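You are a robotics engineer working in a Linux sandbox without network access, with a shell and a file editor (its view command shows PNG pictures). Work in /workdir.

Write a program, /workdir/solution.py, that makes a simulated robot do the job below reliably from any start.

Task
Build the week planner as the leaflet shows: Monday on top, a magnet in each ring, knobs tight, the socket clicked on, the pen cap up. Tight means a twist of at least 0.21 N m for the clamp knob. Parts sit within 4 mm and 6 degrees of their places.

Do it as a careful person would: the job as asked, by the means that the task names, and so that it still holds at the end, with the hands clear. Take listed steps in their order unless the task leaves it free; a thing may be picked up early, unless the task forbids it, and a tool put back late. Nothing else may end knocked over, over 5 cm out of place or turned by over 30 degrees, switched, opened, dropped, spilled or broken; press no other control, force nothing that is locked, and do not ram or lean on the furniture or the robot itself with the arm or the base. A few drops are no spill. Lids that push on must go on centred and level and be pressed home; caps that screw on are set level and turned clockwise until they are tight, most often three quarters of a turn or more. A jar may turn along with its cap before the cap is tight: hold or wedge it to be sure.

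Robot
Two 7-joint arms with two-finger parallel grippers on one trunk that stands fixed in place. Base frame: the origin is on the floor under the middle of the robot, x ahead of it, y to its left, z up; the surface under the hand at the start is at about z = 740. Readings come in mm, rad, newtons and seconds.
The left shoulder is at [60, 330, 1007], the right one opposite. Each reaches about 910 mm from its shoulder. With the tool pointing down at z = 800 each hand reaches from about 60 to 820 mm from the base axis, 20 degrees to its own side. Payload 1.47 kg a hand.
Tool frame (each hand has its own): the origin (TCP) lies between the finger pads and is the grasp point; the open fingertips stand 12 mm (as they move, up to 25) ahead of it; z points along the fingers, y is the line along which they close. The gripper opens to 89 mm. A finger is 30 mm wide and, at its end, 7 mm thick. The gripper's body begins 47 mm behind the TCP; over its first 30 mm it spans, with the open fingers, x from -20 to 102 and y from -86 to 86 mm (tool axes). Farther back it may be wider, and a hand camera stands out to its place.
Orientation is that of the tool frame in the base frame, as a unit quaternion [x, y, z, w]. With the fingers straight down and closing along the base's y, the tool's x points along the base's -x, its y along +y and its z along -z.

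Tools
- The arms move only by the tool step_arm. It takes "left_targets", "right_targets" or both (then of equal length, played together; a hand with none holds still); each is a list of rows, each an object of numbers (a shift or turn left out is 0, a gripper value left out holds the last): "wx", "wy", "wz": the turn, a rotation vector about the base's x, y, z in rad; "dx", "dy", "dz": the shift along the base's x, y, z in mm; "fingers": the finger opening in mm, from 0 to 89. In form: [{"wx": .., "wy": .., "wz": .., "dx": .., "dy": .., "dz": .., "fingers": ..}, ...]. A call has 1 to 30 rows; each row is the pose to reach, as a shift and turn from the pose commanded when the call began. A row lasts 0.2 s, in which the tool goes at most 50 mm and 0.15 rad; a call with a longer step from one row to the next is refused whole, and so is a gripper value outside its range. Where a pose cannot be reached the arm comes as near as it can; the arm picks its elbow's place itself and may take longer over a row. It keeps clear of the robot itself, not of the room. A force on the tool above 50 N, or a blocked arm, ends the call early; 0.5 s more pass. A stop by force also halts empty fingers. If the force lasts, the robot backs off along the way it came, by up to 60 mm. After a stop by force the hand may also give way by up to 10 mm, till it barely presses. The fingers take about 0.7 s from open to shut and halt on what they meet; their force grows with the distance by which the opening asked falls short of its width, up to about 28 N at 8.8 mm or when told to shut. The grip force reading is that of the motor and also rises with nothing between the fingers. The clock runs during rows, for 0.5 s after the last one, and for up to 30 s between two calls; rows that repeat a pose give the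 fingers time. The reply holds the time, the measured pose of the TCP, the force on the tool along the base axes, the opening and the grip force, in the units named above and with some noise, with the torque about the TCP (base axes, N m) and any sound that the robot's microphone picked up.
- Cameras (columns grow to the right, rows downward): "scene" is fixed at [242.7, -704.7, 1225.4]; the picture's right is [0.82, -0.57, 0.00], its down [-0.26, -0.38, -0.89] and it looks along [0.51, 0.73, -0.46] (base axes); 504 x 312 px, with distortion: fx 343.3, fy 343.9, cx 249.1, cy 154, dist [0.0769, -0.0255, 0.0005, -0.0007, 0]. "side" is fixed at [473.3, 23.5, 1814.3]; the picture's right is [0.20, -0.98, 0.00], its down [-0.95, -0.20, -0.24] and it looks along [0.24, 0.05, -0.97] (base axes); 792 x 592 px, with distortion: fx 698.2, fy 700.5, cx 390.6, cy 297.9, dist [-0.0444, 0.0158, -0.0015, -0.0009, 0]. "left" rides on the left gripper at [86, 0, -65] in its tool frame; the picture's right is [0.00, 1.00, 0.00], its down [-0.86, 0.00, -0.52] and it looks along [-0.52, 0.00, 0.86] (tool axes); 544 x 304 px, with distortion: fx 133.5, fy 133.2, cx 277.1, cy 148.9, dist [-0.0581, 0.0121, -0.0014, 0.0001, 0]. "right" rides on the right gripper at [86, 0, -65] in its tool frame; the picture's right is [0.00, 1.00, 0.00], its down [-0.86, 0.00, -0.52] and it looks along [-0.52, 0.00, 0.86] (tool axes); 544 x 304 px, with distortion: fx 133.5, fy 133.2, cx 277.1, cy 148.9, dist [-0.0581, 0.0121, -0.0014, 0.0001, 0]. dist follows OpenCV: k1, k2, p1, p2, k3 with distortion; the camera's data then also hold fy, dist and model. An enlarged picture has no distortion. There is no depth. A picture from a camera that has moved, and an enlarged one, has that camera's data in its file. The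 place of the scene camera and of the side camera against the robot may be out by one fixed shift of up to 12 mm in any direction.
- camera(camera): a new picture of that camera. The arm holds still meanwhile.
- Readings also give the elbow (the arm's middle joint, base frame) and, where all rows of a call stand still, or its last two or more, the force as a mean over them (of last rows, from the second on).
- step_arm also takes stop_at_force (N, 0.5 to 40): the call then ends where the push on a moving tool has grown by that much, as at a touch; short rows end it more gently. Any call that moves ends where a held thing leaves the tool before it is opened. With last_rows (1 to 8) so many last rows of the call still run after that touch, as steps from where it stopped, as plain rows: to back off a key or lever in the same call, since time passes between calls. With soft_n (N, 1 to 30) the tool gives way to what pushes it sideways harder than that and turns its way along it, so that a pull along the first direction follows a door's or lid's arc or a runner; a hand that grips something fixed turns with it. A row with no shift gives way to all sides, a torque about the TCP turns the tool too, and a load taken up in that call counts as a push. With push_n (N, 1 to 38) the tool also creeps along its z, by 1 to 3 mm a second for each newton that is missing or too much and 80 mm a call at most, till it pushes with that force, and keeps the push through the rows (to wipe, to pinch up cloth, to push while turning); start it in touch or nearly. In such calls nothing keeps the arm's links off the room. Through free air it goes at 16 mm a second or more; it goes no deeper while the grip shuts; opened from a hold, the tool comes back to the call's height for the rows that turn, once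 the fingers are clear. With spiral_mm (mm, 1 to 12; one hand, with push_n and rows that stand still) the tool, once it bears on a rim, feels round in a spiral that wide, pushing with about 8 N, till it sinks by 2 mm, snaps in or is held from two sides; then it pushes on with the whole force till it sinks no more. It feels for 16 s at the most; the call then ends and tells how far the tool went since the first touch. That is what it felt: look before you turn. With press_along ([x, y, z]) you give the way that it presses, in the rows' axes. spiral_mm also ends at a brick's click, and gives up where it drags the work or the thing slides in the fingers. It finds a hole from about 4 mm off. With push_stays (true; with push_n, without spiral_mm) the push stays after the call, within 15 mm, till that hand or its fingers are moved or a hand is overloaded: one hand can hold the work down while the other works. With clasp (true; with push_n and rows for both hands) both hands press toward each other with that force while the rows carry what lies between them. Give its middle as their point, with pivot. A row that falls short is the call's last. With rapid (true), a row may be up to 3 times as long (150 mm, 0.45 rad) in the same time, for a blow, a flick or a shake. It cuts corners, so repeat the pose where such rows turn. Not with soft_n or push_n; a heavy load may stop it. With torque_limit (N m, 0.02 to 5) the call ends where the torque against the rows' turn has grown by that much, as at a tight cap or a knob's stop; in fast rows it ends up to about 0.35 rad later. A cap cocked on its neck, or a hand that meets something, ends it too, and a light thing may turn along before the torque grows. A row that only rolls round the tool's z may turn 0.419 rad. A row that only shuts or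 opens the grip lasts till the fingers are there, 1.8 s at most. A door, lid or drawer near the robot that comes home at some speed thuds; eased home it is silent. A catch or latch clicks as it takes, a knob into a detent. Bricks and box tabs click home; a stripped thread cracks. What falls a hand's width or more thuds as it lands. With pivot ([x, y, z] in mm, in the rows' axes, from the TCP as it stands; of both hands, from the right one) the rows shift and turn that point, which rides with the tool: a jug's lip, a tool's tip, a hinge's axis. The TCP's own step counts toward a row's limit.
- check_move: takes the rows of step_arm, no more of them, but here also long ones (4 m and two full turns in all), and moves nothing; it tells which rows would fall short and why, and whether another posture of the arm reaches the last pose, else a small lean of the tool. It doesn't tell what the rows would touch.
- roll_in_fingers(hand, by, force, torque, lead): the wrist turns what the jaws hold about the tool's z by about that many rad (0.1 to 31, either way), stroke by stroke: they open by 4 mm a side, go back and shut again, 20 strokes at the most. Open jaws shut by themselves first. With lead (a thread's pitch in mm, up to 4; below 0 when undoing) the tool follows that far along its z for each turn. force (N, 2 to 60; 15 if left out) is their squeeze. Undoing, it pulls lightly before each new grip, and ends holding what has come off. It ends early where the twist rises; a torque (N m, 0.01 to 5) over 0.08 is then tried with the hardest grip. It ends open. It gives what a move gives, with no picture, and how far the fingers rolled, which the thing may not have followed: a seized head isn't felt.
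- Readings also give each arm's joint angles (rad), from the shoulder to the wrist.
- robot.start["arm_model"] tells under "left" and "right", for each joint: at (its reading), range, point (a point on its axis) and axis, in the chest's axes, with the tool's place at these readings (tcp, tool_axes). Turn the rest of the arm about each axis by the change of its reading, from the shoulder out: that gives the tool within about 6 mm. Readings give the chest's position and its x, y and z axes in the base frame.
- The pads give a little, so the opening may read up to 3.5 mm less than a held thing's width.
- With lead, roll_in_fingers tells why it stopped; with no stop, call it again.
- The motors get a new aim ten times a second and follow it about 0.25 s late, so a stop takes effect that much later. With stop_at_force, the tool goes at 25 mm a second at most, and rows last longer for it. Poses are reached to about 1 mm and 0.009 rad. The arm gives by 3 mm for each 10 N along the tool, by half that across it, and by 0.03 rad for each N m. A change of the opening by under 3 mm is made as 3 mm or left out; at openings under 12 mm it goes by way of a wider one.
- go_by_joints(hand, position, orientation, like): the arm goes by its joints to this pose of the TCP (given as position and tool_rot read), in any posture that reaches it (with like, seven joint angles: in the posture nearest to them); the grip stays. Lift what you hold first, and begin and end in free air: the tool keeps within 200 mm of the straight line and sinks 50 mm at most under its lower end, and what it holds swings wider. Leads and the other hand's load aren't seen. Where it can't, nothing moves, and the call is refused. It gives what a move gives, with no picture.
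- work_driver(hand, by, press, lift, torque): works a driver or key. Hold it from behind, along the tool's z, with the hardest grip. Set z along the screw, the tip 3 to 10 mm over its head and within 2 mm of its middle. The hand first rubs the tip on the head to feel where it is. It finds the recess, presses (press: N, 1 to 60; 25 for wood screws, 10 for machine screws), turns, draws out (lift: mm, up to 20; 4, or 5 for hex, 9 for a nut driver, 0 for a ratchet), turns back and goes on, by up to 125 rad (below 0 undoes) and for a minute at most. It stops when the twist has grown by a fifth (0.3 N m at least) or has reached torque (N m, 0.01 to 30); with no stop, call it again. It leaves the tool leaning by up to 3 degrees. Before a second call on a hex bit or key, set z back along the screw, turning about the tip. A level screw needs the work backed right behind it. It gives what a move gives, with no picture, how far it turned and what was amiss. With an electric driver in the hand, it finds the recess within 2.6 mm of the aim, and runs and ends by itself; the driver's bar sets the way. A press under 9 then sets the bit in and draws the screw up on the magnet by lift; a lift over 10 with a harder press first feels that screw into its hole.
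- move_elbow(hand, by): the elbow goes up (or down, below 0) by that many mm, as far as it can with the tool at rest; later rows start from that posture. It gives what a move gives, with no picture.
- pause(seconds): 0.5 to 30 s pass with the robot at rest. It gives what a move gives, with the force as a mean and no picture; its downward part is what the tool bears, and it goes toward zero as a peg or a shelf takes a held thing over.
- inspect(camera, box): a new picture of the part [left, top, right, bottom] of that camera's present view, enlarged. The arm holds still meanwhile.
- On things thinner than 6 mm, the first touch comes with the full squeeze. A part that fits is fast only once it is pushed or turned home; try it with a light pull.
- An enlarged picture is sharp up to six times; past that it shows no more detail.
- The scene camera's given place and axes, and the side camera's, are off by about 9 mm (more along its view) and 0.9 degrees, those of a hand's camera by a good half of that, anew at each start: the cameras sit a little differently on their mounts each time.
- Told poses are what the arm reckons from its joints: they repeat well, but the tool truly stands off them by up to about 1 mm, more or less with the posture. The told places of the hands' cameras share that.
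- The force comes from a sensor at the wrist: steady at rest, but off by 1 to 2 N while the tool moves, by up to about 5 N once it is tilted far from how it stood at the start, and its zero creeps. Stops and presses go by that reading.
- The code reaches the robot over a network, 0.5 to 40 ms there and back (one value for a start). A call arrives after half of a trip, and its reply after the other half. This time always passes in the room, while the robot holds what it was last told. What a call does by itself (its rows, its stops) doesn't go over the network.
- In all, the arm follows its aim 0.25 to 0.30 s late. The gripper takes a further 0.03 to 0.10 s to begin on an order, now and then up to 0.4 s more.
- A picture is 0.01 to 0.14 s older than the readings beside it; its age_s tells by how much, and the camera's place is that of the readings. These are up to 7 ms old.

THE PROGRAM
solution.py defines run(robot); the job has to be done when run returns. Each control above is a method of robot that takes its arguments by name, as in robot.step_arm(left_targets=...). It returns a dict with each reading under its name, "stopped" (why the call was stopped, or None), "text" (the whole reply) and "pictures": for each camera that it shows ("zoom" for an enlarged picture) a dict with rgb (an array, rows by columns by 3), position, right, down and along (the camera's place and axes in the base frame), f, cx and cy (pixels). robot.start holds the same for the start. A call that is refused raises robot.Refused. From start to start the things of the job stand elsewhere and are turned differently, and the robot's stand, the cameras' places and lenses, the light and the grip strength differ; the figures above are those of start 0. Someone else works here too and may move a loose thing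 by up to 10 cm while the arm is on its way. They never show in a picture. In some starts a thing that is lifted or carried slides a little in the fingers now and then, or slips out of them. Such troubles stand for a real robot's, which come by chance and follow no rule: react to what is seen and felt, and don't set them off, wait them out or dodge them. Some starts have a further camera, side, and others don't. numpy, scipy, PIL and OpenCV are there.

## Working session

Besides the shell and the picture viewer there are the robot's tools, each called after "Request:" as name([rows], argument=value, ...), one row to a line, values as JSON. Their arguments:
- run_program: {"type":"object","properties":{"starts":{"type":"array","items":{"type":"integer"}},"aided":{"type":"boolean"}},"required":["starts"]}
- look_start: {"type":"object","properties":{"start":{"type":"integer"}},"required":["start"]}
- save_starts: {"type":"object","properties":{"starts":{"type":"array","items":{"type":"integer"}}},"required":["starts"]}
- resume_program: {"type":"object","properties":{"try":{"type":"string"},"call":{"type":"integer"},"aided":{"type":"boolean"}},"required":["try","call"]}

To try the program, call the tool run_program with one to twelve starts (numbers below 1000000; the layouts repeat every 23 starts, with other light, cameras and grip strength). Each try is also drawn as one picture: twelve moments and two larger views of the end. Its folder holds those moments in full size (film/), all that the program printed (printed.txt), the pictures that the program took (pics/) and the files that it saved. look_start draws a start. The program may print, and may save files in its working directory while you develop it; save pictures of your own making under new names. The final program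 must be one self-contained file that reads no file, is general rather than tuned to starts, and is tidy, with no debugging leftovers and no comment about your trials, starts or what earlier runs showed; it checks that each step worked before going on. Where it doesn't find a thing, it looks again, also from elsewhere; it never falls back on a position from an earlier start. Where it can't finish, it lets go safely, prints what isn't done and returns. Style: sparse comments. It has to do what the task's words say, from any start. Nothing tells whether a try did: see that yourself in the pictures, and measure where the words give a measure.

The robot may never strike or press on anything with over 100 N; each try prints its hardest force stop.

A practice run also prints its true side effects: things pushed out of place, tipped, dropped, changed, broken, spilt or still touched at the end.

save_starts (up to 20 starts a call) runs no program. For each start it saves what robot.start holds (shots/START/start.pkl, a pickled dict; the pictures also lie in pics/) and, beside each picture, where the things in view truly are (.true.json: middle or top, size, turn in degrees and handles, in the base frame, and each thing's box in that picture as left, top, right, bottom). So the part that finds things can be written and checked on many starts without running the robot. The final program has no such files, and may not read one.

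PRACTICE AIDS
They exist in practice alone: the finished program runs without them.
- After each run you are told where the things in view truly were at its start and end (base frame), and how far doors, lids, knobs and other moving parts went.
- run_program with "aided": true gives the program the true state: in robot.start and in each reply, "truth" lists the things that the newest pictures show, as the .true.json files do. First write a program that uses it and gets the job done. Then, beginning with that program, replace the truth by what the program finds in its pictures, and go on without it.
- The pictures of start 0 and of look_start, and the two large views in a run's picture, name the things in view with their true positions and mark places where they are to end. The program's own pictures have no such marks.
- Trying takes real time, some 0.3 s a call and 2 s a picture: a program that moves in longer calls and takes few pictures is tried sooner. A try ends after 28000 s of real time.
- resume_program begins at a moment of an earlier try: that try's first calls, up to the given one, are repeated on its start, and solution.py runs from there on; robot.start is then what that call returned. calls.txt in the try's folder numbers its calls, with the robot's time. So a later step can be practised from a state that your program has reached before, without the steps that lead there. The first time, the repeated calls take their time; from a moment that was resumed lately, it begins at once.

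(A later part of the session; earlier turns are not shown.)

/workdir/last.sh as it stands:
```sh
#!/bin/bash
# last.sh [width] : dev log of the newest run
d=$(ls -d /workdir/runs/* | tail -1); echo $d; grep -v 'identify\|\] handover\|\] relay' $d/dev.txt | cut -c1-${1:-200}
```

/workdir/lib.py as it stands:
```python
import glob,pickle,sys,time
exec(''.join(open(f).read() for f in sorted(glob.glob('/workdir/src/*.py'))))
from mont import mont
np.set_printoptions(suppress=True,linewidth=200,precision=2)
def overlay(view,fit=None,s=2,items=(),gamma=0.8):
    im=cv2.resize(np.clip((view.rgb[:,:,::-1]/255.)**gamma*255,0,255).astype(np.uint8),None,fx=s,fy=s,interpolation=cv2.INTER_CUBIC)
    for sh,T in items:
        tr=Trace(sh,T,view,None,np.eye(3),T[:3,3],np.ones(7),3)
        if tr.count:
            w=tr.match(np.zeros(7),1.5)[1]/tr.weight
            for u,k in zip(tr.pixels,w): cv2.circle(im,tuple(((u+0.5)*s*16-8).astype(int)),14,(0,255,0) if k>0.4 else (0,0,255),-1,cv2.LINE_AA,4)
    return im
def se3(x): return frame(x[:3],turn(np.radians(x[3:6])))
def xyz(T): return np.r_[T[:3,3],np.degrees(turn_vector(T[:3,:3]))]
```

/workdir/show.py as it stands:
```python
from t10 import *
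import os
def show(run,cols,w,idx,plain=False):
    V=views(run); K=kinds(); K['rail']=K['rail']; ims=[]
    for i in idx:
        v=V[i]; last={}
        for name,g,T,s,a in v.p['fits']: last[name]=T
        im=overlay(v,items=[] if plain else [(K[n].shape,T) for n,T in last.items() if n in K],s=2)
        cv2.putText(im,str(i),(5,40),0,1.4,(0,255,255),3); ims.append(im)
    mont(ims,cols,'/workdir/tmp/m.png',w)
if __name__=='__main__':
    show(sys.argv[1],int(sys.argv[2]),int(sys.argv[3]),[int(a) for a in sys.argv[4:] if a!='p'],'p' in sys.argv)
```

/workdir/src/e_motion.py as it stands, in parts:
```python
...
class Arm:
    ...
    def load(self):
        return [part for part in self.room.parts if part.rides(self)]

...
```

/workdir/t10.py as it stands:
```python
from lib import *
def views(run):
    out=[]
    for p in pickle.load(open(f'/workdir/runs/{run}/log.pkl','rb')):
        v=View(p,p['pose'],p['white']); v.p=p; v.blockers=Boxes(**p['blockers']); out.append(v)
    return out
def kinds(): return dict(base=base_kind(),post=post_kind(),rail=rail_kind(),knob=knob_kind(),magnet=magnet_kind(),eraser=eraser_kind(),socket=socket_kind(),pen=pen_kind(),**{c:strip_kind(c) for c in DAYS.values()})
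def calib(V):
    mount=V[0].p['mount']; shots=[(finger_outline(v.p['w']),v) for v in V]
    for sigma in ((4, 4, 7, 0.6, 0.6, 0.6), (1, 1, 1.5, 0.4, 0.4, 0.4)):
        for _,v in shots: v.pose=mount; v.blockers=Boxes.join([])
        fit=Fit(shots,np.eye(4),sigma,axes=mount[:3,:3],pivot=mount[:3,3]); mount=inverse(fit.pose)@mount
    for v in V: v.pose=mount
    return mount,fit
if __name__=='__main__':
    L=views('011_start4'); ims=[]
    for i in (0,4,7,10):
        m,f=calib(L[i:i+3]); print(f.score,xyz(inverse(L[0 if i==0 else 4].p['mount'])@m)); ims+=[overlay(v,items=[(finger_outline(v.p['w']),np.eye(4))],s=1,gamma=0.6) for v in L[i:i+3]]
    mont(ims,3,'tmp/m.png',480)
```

Request:
run_program(starts=[1])

```text
start 1: the program ran to its end; ended at 739 s after 377 calls; force stops 0; side effects: none; picture: runs/020_start1/film.png
truly, at the start (base frame, mm): planner base middle [703.0, 21.0, 760.0], turned -62.0 degrees; grooved post middle [691.0, -155.0, 751.0], turned -90.0 degrees; grooved post middle [689.0, -228.0, 751.0], turned -89.0 degrees; head rail middle [645.0, -279.0, 750.0], turned 3.0 degrees; day strip middle [775.0, 368.0, 755.0], turned -89.0 degrees; pin magnet middle [528.0, 147.0, 751.0], turned -100.0 degrees; day strip middle [576.0, 314.0, 755.0], turned -66.0 degrees; pin magnet middle [524.0, 100.0, 751.0], turned -114.0 degrees; day strip middle [752.0, 355.0, 759.0], turned -90.0 degrees; pin magnet middle [536.0, 33.0, 751.0], turned -92.0 degrees; day strip middle [644.0, 355.0, 759.0], turned -90.0 degrees; pin magnet middle [542.0, -5.0, 751.0], turned -91.0 degrees; day strip middle [680.0, 355.0, 759.0], turned -90.0 degrees; pin magnet middle [521.0, -87.0, 751.0], turned -92.0 degrees; planner pen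 middle [825.0, 320.0, 751.0], turned -180.0 degrees; mini eraser middle [886.0, -358.0, 753.0], turned -17.0 degrees
truly, at the end (base frame, mm): planner base middle [635.0, 23.0, 760.0], turned -93.0 degrees; grooved post middle [649.0, -93.0, 856.0], turned 87.0 degrees; grooved post middle [660.0, 136.0, 856.0], turned -93.0 degrees; head rail middle [645.0, -279.0, 750.0], turned 3.0 degrees; day strip middle [603.0, -180.0, 758.0], turned 0.0 degrees; pin magnet middle [528.0, 147.0, 751.0], turned -100.0 degrees; day strip middle [576.0, 314.0, 755.0], turned -66.0 degrees; pin magnet middle [524.0, 100.0, 751.0], turned -114.0 degrees; day strip middle [562.0, 536.0, 755.0], turned -90.0 degrees; pin magnet middle [536.0, 33.0, 751.0], turned -92.0 degrees; day strip middle [644.0, 355.0, 759.0], turned -90.0 degrees; pin magnet middle [542.0, -5.0, 751.0], turned -91.0 degrees; day strip middle [680.0, 355.0, 759.0], turned -90.0 degrees; pin magnet middle [521.0, -87.0, 751.0], turned -92.0 degrees; planner pen middle [825.0, 320.0, 751.0], turned -180.0 degrees; mini eraser middle [886.0, -358.0, 753.0], turned -17.0 degrees
crash
```

```bash
cd /workdir && ./last.sh 210 | awk '/CHECKPOINT posts/{f=1} f||/TROUBLE|sink|base \[/' | cut -c1-210 | head -90
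```

```text
[32] found 8 13 8.2 base [704  21 763]; head [ 646 -279  751]; post [ 690 -228  751]; post [ 691 -155  752]; Frid [775 367 755]; Thur [577 312 760]; Wedn [752 356 755]; Tues [643 355 759]; Mond [679 354 759]; p
[39]   see base [14] q 0.57 n 326 mm 0.30 d [-1.68  0.   -1.34] [ 0.02 -0.03 -0.13]
[43]   see base [15] q 0.63 n 249 mm 0.30 d [-0.42 -0.03  0.41] [-0.24  0.53 -0.  ]
[45]   see base [16] q 0.57 n 249 mm 0.30 d [ 0.03 -0.   -0.27] [ 0.    0.05 -0.06]
[49]   see base [17] q 0.57 n 250 mm 0.30 d [ 0.03 -1.13 -0.16] [-0.03  0.07 -0.09]
[54]   see base [18] q 0.59 n 326 mm 0.30 d [ 0.04 -0.74  0.46] [-0.06  0.02  0.17]
[96]     sink  [ 0.7  0.2 38.3 -0.  -0.1 -0. ] [-0.5 -0.6 -1.6] [ 0.09 -0.04  0.1 ]
[97]     sink  [-1.  -0.2 25.9  0.1  0.1 -0.1] [-0.2 -0.9 -2.4] [-0.02 -0.08  0.05]
[98]     sink  [-0.8  0.1  3.6 -0.   0.2 -0.2] [-0.2 -2.4 -1.6] [-0.17 -0.15  0.04]
[99]     sink  [-0.5 -0.1 -0.4 -0.3  0.1  0.3] [-1.5 -2.9  1.9] [-0.08 -0.12  0.04]
[102]   see base [27] q 0.63 n 383 mm 0.30 d [ 0.97 -1.31 -0.79] [0.04 0.01 0.12]
[115] TROUBLE the post has slipped out
[146]     sink  [ 0.5 -0.  38.1 -0.1 -0.1  0.4] [-0.2  1.1 -2.1] [ 0.03 -0.04 -0.16]
[147]     sink  [-0.4 -0.6 25.5 -0.1  0.  -0. ] [-0.4  1.6 -1.9] [ 0.06 -0.01 -0.17]
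[148]     sink  [-0.5 -0.4  5.1 -0.2  0.1 -0.1] [-2.1  1.6 -0.2] [ 0.05  0.06 -0.19]
[149]     sink  [-0.5  0.1  1.5  0.2  0.  -0. ] [-3.9  1.6  5.5] [ 0.01  0.1  -0.14]
[152]   see base [40] q 0.62 n 417 mm 0.30 d [0.12 0.85 0.33] [-0.08  0.13 -0.29]
[152] CHECKPOINT posts 152 t 200.2 real 163
[152] TAKE Wednesday strip left c6.5 h[95.  0. 44.] o19 [747 260 784] z[ 0.25  0.26 -0.93] x[ 0.1 -1.  -0.2] -> [562 445 784] z[-0.    0.26 -0.97] x[ 0.  -1.  -0.3]
[161]   see blue [41] q 0.53 n 156 mm 0.30 d [0.84 3.06 0.24] [-0.04  0.06 -0.07]
[161]   see blue [41] q 0.56 n 156 mm 0.30 d [-0.17  6.94  0.49] [-0.06  0.09 -0.04]
[165]   see blue [42] q 0.45 n 108 mm 0.30 d [-0.04  1.38  0.78] [ 0.07 -0.05  0.15]
[165]   see blue [42] q 0.38 n 112 mm 0.30 d [0.08 0.35 0.3 ] [ 0.04 -0.03  0.04]
[167]   see blue [43] q 0.64 n 90 mm 0.30 d [-0.28 -1.25 -0.26] [-0.73  0.13 -0.14]
[167]   see blue [43] q 0.53 n 88 mm 0.30 d [-0.71  2.28  2.55] [-0.56  0.05 -0.16]
[167]   held 6.0 [ 0.  -0.7 -1.1]
[171]   see blue [44] q 0.65 n 86 mm 0.30 d [ 0.06 -0.68  1.08] [-0.42  0.07 -0.1 ]
[171]   see blue [44] q 0.62 n 85 mm 0.30 d [-0.01  3.33  3.3 ] [-0.87  0.02 -0.01]
[176]   see blue [45] q 0.84 n 136 mm 0.30 d [ 0.19 -3.2  -0.13] [0.05 0.03 0.13]
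[176]   see blue [45] q 0.85 n 136 mm 0.30 d [-0.03  7.58  0.48] [ 0.02  0.03 -0.  ]
[176] TAKE Friday strip left c5.1 h[-4.  0. 40.] o14 [771 372 779] z[ 0.25 -0.25 -0.93] x[-0.1 -1.   0.2] -> [661  23 820] z[-0.   -0.26 -0.97] x[ 0.  -1.   0.3]
[179]   see orange [46] q 0.81 n 224 mm 0.30 d [0.82 0.21 0.19] [ 0.04 -0.   -0.06]
[183]   see orange [47] q 0.65 n 101 mm 0.30 d [ 0.23  0.38 -0.06] [ 0.07 -0.02 -0.04]
[183]   see orange [47] q 0.79 n 81 mm 0.30 d [0.02 0.06 0.  ] [ 0.03 -0.   -0.  ]
[185]   see orange [48] q 0.78 n 80 mm 0.30 d [-0.37  0.88  0.9 ] [2.33 0.05 0.69]
[185]   held 6.0 [ 0.1 -0.7 -0.9]
[190]   see orange [49] q 0.76 n 80 mm 0.30 d [ 0.1  -0.09  0.3 ] [-0.19 -0.01 -0.08]
[190]   see orange [49] q 0.87 n 88 mm 0.30 d [0.01 0.53 0.17] [ 1.24 -0.   -0.01]
[191]     sink  [  3.   -0.2 161.8   0.   -1.2   0.2] [ 0.5 -1.5  4.9] [-0.53  0.07  0.  ]
[192]     sink  [ -1.9  -0.3 140.   -0.1   1.1   0.1] [ 0.5 -0.3 -0.7] [0.07 0.09 0.  ]
[194]     sink TOUCH [-2.8 -0.5 27.7 -0.3  0.4 -0. ] [ 0.6  2.4 -1.2] [-0.01  0.03  0.05]
[197]     sink  [  0.3   0.6 157.5   0.2   0.   -0.2] [ 0.1 -0.2 -0.9] [ 0.    0.01 -0.01]
[198]     sink  [  0.1  -0.3 144.8   0.2   0.   -0. ] [ 0.6 -0.2 -0.8] [ 0.01  0.09 -0.02]
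[200]     sink TOUCH [-1.8 -0.3 30.4 -0.3  0.3  0.1] [0.2 2.7 0. ] [ 0.04  0.07 -0.01]
[203]     sink  [  2.5  -0.1 156.5   0.2  -0.    0.5] [ 0.6 -0.3 -1.2] [ 0.02  0.09 -0.03]
[204]     sink  [  3.   -0.1 144.5   0.2   0.   -0. ] [ 0.8 -0.3 -0.9] [ 0.05  0.12 -0.04]
[206]     sink TOUCH [ 0.8  0.5 38.6  0.   0.2 -0.2] [0.3 2.6 0.1] [ 0.01  0.08 -0.05]
[208]     sink  [ -2.    0.2 157.3  -0.2  -0.2  -0.2] [ 1.   0.  -0.8] [ 0.    0.14 -0.04]
[209]     sink  [ -2.   -1.3 144.1   0.    0.3   0.4] [ 0.7 -0.2 -0.7] [ 0.03  0.11 -0.03]
[211]     sink TOUCH [-2.2 -0.7 35.9  0.3  0.1 -0.2] [ 0.5 -0.8 -1.2] [ 0.07  0.08 -0.02]
[214]     sink  [  0.7   2.  156.6   0.1  -0.2  -0.1] [ 0.8 -0.5 -1. ] [ 0.05  0.13 -0.02]
[215]     sink  [  0.9   2.  145.2  -0.4  -0.   -0.1] [ 1.1 -0.3 -1.1] [ 0.02  0.17 -0.04]
[217]     sink TOUCH [-1.2  3.5 50.6  0.   0.1  0.3] [1.3 2.8 0.2] [ 0.07  0.17 -0.03]
[219]     sink  [ -0.   -2.3 157.4  -0.   -0.1  -0.3] [ 1.  -0.4 -1.1] [ 0.04  0.15 -0.03]
[220]     sink  [  0.7  -3.1 145.1   0.    0.1   0.3] [ 0.6 -0.4 -0.8] [ 0.07  0.11 -0.02]
[222]     sink TOUCH [ 0.8 -2.6 48.1 -0.   0.7  0.2] [ 1.  -0.4 -0.4] [ 0.07  0.15 -0.02]
[224]     sink  [  2.4   2.2 157.   -0.3   0.2   0. ] [ 0.8  0.1 -1.2] [-0.04  0.13 -0.03]
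[225]     sink  [  3.    1.8 145.1   0.1   0.    0.1] [ 0.6 -0.4 -1.2] [ 0.04  0.1  -0.02]
[227]     sink TOUCH [ 3.3  2.2 48.1  0.4  0.5 -0.4] [ 0.6 -0.1 -0.7] [ 0.06  0.14 -0.1 ]
[229]     sink  [ -2.1  -2.3 157.7   0.1   0.1   0.1] [ 1.  -0.3 -1.2] [ 0.03  0.16 -0.05]
[230]     sink  [ -2.4  -3.7 144.5  -0.2  -0.3   0.2] [ 0.9 -0.3 -1.3] [ 0.03  0.14 -0.04]
[232]     sink TOUCH [-1.6 -2.7 47.   0.  -0.   0.3] [ 0.2 -0.4 -0.9] [0.05 0.02 0.02]
[234]     sink  [  3.4  -3.1 157.   -0.1  -0.5  -0.3] [ 0.6 -0.2 -1. ] [ 0.02  0.1  -0.02]
[235]     sink  [  2.5  -3.  144.6   0.1   0.    0.1] [ 0.3  0.  -1.6] [-0.03  0.06 -0.01]
[237]     sink TOUCH [ 2.9 -3.  44.8 -0.1  0.6 -0.2] [ 1.1 -0.3 -1.3] [ 0.02  0.15 -0.02]
[239]     sink  [ -2.1   2.  156.8   0.3  -0.1  -0. ] [ 0.6 -0.3 -0.7] [ 0.05  0.1  -0.02]
[240]     sink  [ -2.5   2.6 144.7  -0.2   0.2  -0.1] [ 0.4 -0.2 -0.9] [ 0.03  0.06 -0.01]
[242]     sink TOUCH [-3.3  3.5 46.5 -0.   0.2  0.1] [0.9 2.2 0.1] [ 0.08  0.11 -0.03]
[244] TROUBLE the Friday strip does not go in
[249]   see orange [50] q 0.17 n 96 mm 0.30 d [0.11 0.02 0.73] [ 0.   -0.34  0.03]
[254]   see orange [51] q 0.94 n 150 mm 0.30 d [ 6.36 -0.37  0.38] [ 0.   -0.   -0.21]
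[272] found 52 57 0.4 
[272] TAKE Friday strip right c5.5 h[ 4.  0. 40.] o26 [ 633 -180  780] z[-0.26  0.   -0.97] x[-1.   0.   0.3] -> [661  15 820] z[-0.    0.26 -0.97] x[0.  1.  0.3]
[277]   see orange [58] q 0.78 n 145 mm 0.30 d [ 0.47 -0.13  0.06] [ 0.   -0.02 -0.16]
[281]   see orange [59] q 0.75 n 94 mm 0.30 d [-1.09 -0.19  0.34] [-0.01 -0.02  0.02]
[283]   see orange [60] q 0.72 n 97 mm 0.30 d [-0.65 -0.13 -0.66] [-0.02 -0.24  0.09]
[283]   held 6.0 [-0.1  0.   0. ]
[289]   see orange [61] q 0.71 n 95 mm 0.30 d [ 0.1  -0.17  0.24] [-0.16 -0.02 -0.01]
[290]     sink  [  0.3  -0.3 157.4   0.1  -0.1  -0.2] [-0.2  0.5 -0.9] [-0.06 -0.04  0.  ]
[291]     sink  [  0.3  -1.1 148.7  -0.   -0.8  -0.1] [0.6 1.2 5. ] [-0.6   0.    0.09]
[293]     sink TOUCH [-1.6 -0.3 43.5 -0.3  0.9  0.5] [-0.4  0.6  0.8] [ 0.13 -0.03  0.04]
[295]     sink  [  0.5  -0.2 157.2  -0.1   0.3   0.1] [-0.1  0.4 -0.7] [-0.06 -0.01  0.02]
[296]     sink  [  0.1  -0.7 144.4  -0.1  -0.4  -0.2] [-0.2  0.5 -0.7] [-0.07 -0.03  0.02]
[298]     sink TOUCH [-2.1 -0.5 44.5 -0.1  0.6  0.1] [-0.7  2.9  0.6] [0.23 0.03 0.13]
[300]     sink  [  2.8  -0.6 157.4   0.1   0.1  -0.1] [-0.5  0.1 -1.3] [ 0.01 -0.08 -0.02]
[301]     sink  [  2.7  -0.2 145.6   0.1   0.1   0.3] [-0.1  0.3 -0.7] [-0.04 -0.03  0.01]
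[303]     sink TOUCH [-0.5  0.1 47.2 -0.4  0.8  0.2] [-0.1  2.5  0.6] [ 0.21 -0.03 -0.01]
[305]     sink  [ -1.7  -0.2 157.1  -0.1   0.    0.3] [ 0.2 -0.2 -0.5] [-0.05  0.    0.  ]
[306]     sink  [ -1.3  -0.6 144.9   0.4  -0.2  -0.3] [-0.2 -0.6 -1.1] [ 0.08 -0.04 -0.01]
[308]     sink TOUCH [-0.7  0.7 48.5 -0.2 -0.   0.4] [ 0.2 -2.6 -0.2] [-0.08 -0.04 -0.02]
```

```bash
cd /workdir && python3 show.py 020_start1 3 500 48 49 50 59 61 62 && ls runs/020_start1/film | head -30; ./last.sh 210 | tail -8
```

```text
00_0s.png
01_25s.png
02_68s.png
03_93s.png
04_118s.png
05_170s.png
06_211s.png
07_302s.png
08_381s.png
09_477s.png
10_667s.png
11_739s.png
[351]   see orange [63] q 0.53 n 147 mm 0.30 d [0.   0.35 0.03] [-0.   -0.01 -0.15]
[351]   see orange [63] q 0.78 n 149 mm 0.30 d [-0.23 -0.01  0.26] [-0.   -0.02  0.02]
[367] found 64 69 0.3 
[367] TAKE Friday strip right c5.4 h[ 4.  0. 40.] o26 [ 606 -180  780] z[-0.26  0.   -0.97] x[-1.   0.   0.3] -> [661  15 820] z[-0.    0.26 -0.97] x[0.  1.  0.3]
[372]   see orange [70] q 0.76 n 146 mm 0.30 d [ 0.16 -0.05  0.16] [ 0.   -0.02  0.05]
[376]   see orange [71] q 0.69 n 94 mm 0.30 d [-0.15 -0.43  0.09] [-0.06 -0.12 -0.21]
[377] TROUBLE the Friday strip has slipped out
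[377] CRASH .slide_strip, level); checkpoint(job, 'strip') | File "solution.py", line 1431, in attempt | return step(*arguments) | File "solution.py", line 1571, in slide_strip | berth = self.bring(strip, Spot(
```

View /workdir/tmp/m.png

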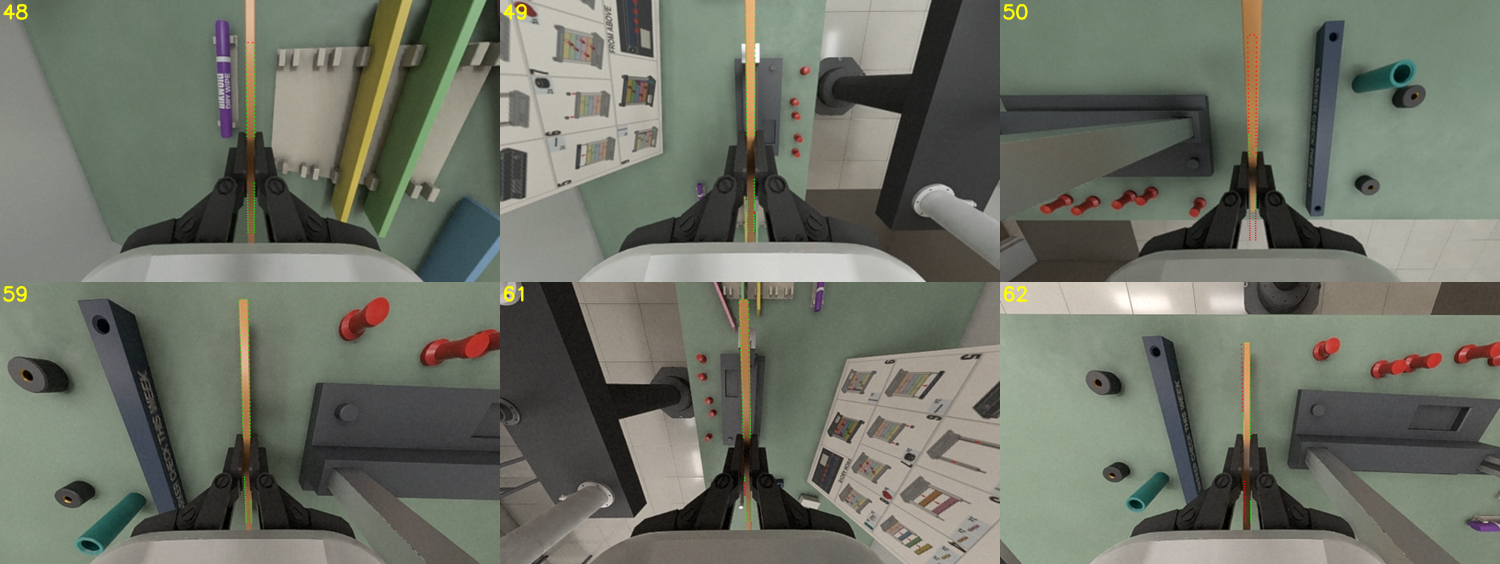

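```bash
cd /workdir && python3 -c "
import json,glob
f=glob.glob('shots/1/pics/*side.true.json')[0]; d=json.load(open(f)); print(type(d)); print(str(d)[:900])"; ./last.sh 200 | sed -n '/^\[102\]/,/^\[146\]/p' | cut -c1-190; cat t12.py | head -40; cat t10.py | head -40
```

```text
<class 'dict'>
{'time_s': 0.0, 'things': [{'name': 'planner base', 'centre': [703.0, 21.0, 760.0], 'size': [270.0, 120.0, 40.0], 'yaw': -62.0, 'tilt': 0, 'foot_top_z': [740.0, 780.0], 'box': [333, 261, 493, 346]}, {'name': 'grooved post', 'centre': [691.0, -155.0, 751.0], 'size': [22.0, 22.0, 221.0], 'yaw': -90.0, 'tilt': 90, 'foot_top_z': [740.0, 762.0], 'box': [451, 312, 526, 422]}, {'name': 'grooved post', 'centre': [689.0, -228.0, 751.0], 'size': [22.0, 22.0, 221.0], 'yaw': -89.0, 'tilt': 90, 'foot_top_z': [740.0, 762.0], 'box': [488, 336, 560, 449]}, {'name': 'head rail', 'centre': [645.0, -279.0, 750.0], 'size': [270.0, 22.0, 20.0], 'yaw': 3.0, 'tilt': 0, 'foot_top_z': [740.0, 760.0], 'box': [493, 358, 585, 504]}, {'name': 'day strip', 'centre': [775.0, 368.0, 755.0], 'size': [224.0, 6.0, 30.0], 'yaw': -89.0, 'tilt': 0, 'foot_top_z': [740.0, 770.0], 'box': [238, 138, 334, 206]}, {'name': 'pin mag
[102]   see base [27] q 0.63 n 383 mm 0.30 d [ 0.97 -1.31 -0.79] [0.04 0.01 0.12]
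[102] TAKE post right c3.8 h[  0. -17. 110.] o35 [ 690 -228  769] z[-0.  0. -1.] x[1. 0. 0.] -> [643 133 856] z[ 1.  0. -0.] x[0. 0. 1.]
[110]   see post [28] q 0.75 n 212 mm 0.00 d [-0.22 -0.57 -0.63] [ 0.01 -0.03 -0.06]
[114]   see post [29] q 0.70 n 190 mm 0.00 d [0.48 0.17 0.36] [ 0.03 -0.11 -0.01]
[115]   ~ step_arm stopped in row 3 (right hand): the held thing left the tool; the commanded pose is now the measured one
[115] TROUBLE the post has slipped out
[129] found 30 35 1.2 post [ 691 -228  752]
[129] TAKE post right c3.6 h[  0. -17. 110.] o35 [ 691 -228  769] z[-0.  0. -1.] x[ 1. -0. -0.] -> [643 133 856] z[ 1.  0. -0.] x[0. 0. 1.]
[133]   see post [36] q 0.74 n 212 mm 0.00 d [-0.46  0.06 -0.68] [-0.01 -0.04  0.06]
[137]   see post [37] q 0.70 n 184 mm 0.00 d [-0.23  0.13  0.21] [ 0.02 -0.27 -0.26]
[139]   see post [38] q 0.61 n 184 mm 0.00 d [ 0.15  0.02 -0.07] [ 0.03 -0.09 -0.02]
[139]   held 22.1 [ 0.1 -0.3 -1.4]
[145]   see post [39] q 0.49 n 187 mm 0.67 d [-1.1   0.07  0.72] [ 0.07 -0.54  0.  ]
[145]   see post [39] q 0.32 n 136 mm 0.96 d [0.57 0.06 0.1 ] [ 0.01 -0.25  0.01]
[146]     sink  [ 0.5 -0.  38.1 -0.1 -0.1  0.4] [-0.2  1.1 -2.1] [ 0.03 -0.04 -0.16]
from t10 import *
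class FakeRobot:
    def __init__(s,n): s.start=pickle.load(open(f'/workdir/shots/{n}/start.pkl','rb'))
def offline(run,idx,n=0):
    V=views(run); job=Job(FakeRobot(n)); vs=[V[i] for i in idx]
    chart=Map(vs); job.edge=chart.table_edge(); job.room.fixtures.update(leaflet=chart.leaflet(), rack=chart.rack(job.edge))
    return job,vs,chart
if __name__=='__main__':
    for run in ('011_start7','011_start8'):
        V=views(run); print([ (i,v.p['hand'],round(v.f)) for i,v in enumerate(V)][:16])
        idx=[i for i,v in enumerate(V) if abs(v.p['tool'][2,3]-1020)<3][:6]
        job,vs,chart=offline(run,idx)
        ims=[]
        for kind in (job.base.kind,job.posts[0].kind):
            tone=chart.tone(kind.colour,TABLE+16); ims.append(cv2.cvtColor((tone[::-1,::-1]*255).astype(np.uint8),cv2.COLOR_GRAY2BGR))
            for up in kind.ups:
                for T in chart.guesses(kind,up,chart.XS[:,None]<900,4):
                    s=job.sight(kind,T,vs); print(kind.colour,placed(T,kind.shape.middle),placed(s.pose,kind.shape.middle),'%.2f %.2f %.2f'%(s.quality,s.fit.score,kind.fill(s.pose,s.views)))
        mont(ims,2,f'tmp/m{run[-1]}.png')
    mont([cv2.imread('tmp/m7.png'),cv2.imread('tmp/m8.png')],1,'tmp/m.png',1100)
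from lib import *
def views(run):
    out=[]
    for p in pickle.load(open(f'/workdir/runs/{run}/log.pkl','rb')):
        v=View(p,p['pose'],p['white']); v.p=p; v.blockers=Boxes(**p['blockers']); out.append(v)
    return out
def kinds(): return dict(base=base_kind(),post=post_kind(),rail=rail_kind(),knob=knob_kind(),magnet=magnet_kind(),eraser=eraser_kind(),socket=socket_kind(),pen=pen_kind(),**{c:strip_kind(c) for c in DAYS.values()})
def calib(V):
    mount=V[0].p['mount']; shots=[(finger_outline(v.p['w']),v) for v in V]
    for sigma in ((4, 4, 7, 0.6, 0.6, 0.6), (1, 1, 1.5, 0.4, 0.4, 0.4)):
        for _,v in shots: v.pose=mount; v.blockers=Boxes.join([])
        fit=Fit(shots,np.eye(4),sigma,axes=mount[:3,:3],pivot=mount[:3,3]); mount=inverse(fit.pose)@mount
    for v in V: v.pose=mount
    return mount,fit
if __name__=='__main__':
    L=views('011_start4'); ims=[]
    for i in (0,4,7,10):
        m,f=calib(L[i:i+3]); print(f.score,xyz(inverse(L[0 if i==0 else 4].p['mount'])@m)); ims+=[overlay(v,items=[(finger_outline(v.p['w']),np.eye(4))],s=1,gamma=0.6) for v in L[i:i+3]]
    mont(ims,3,'tmp/m.png',480)
```

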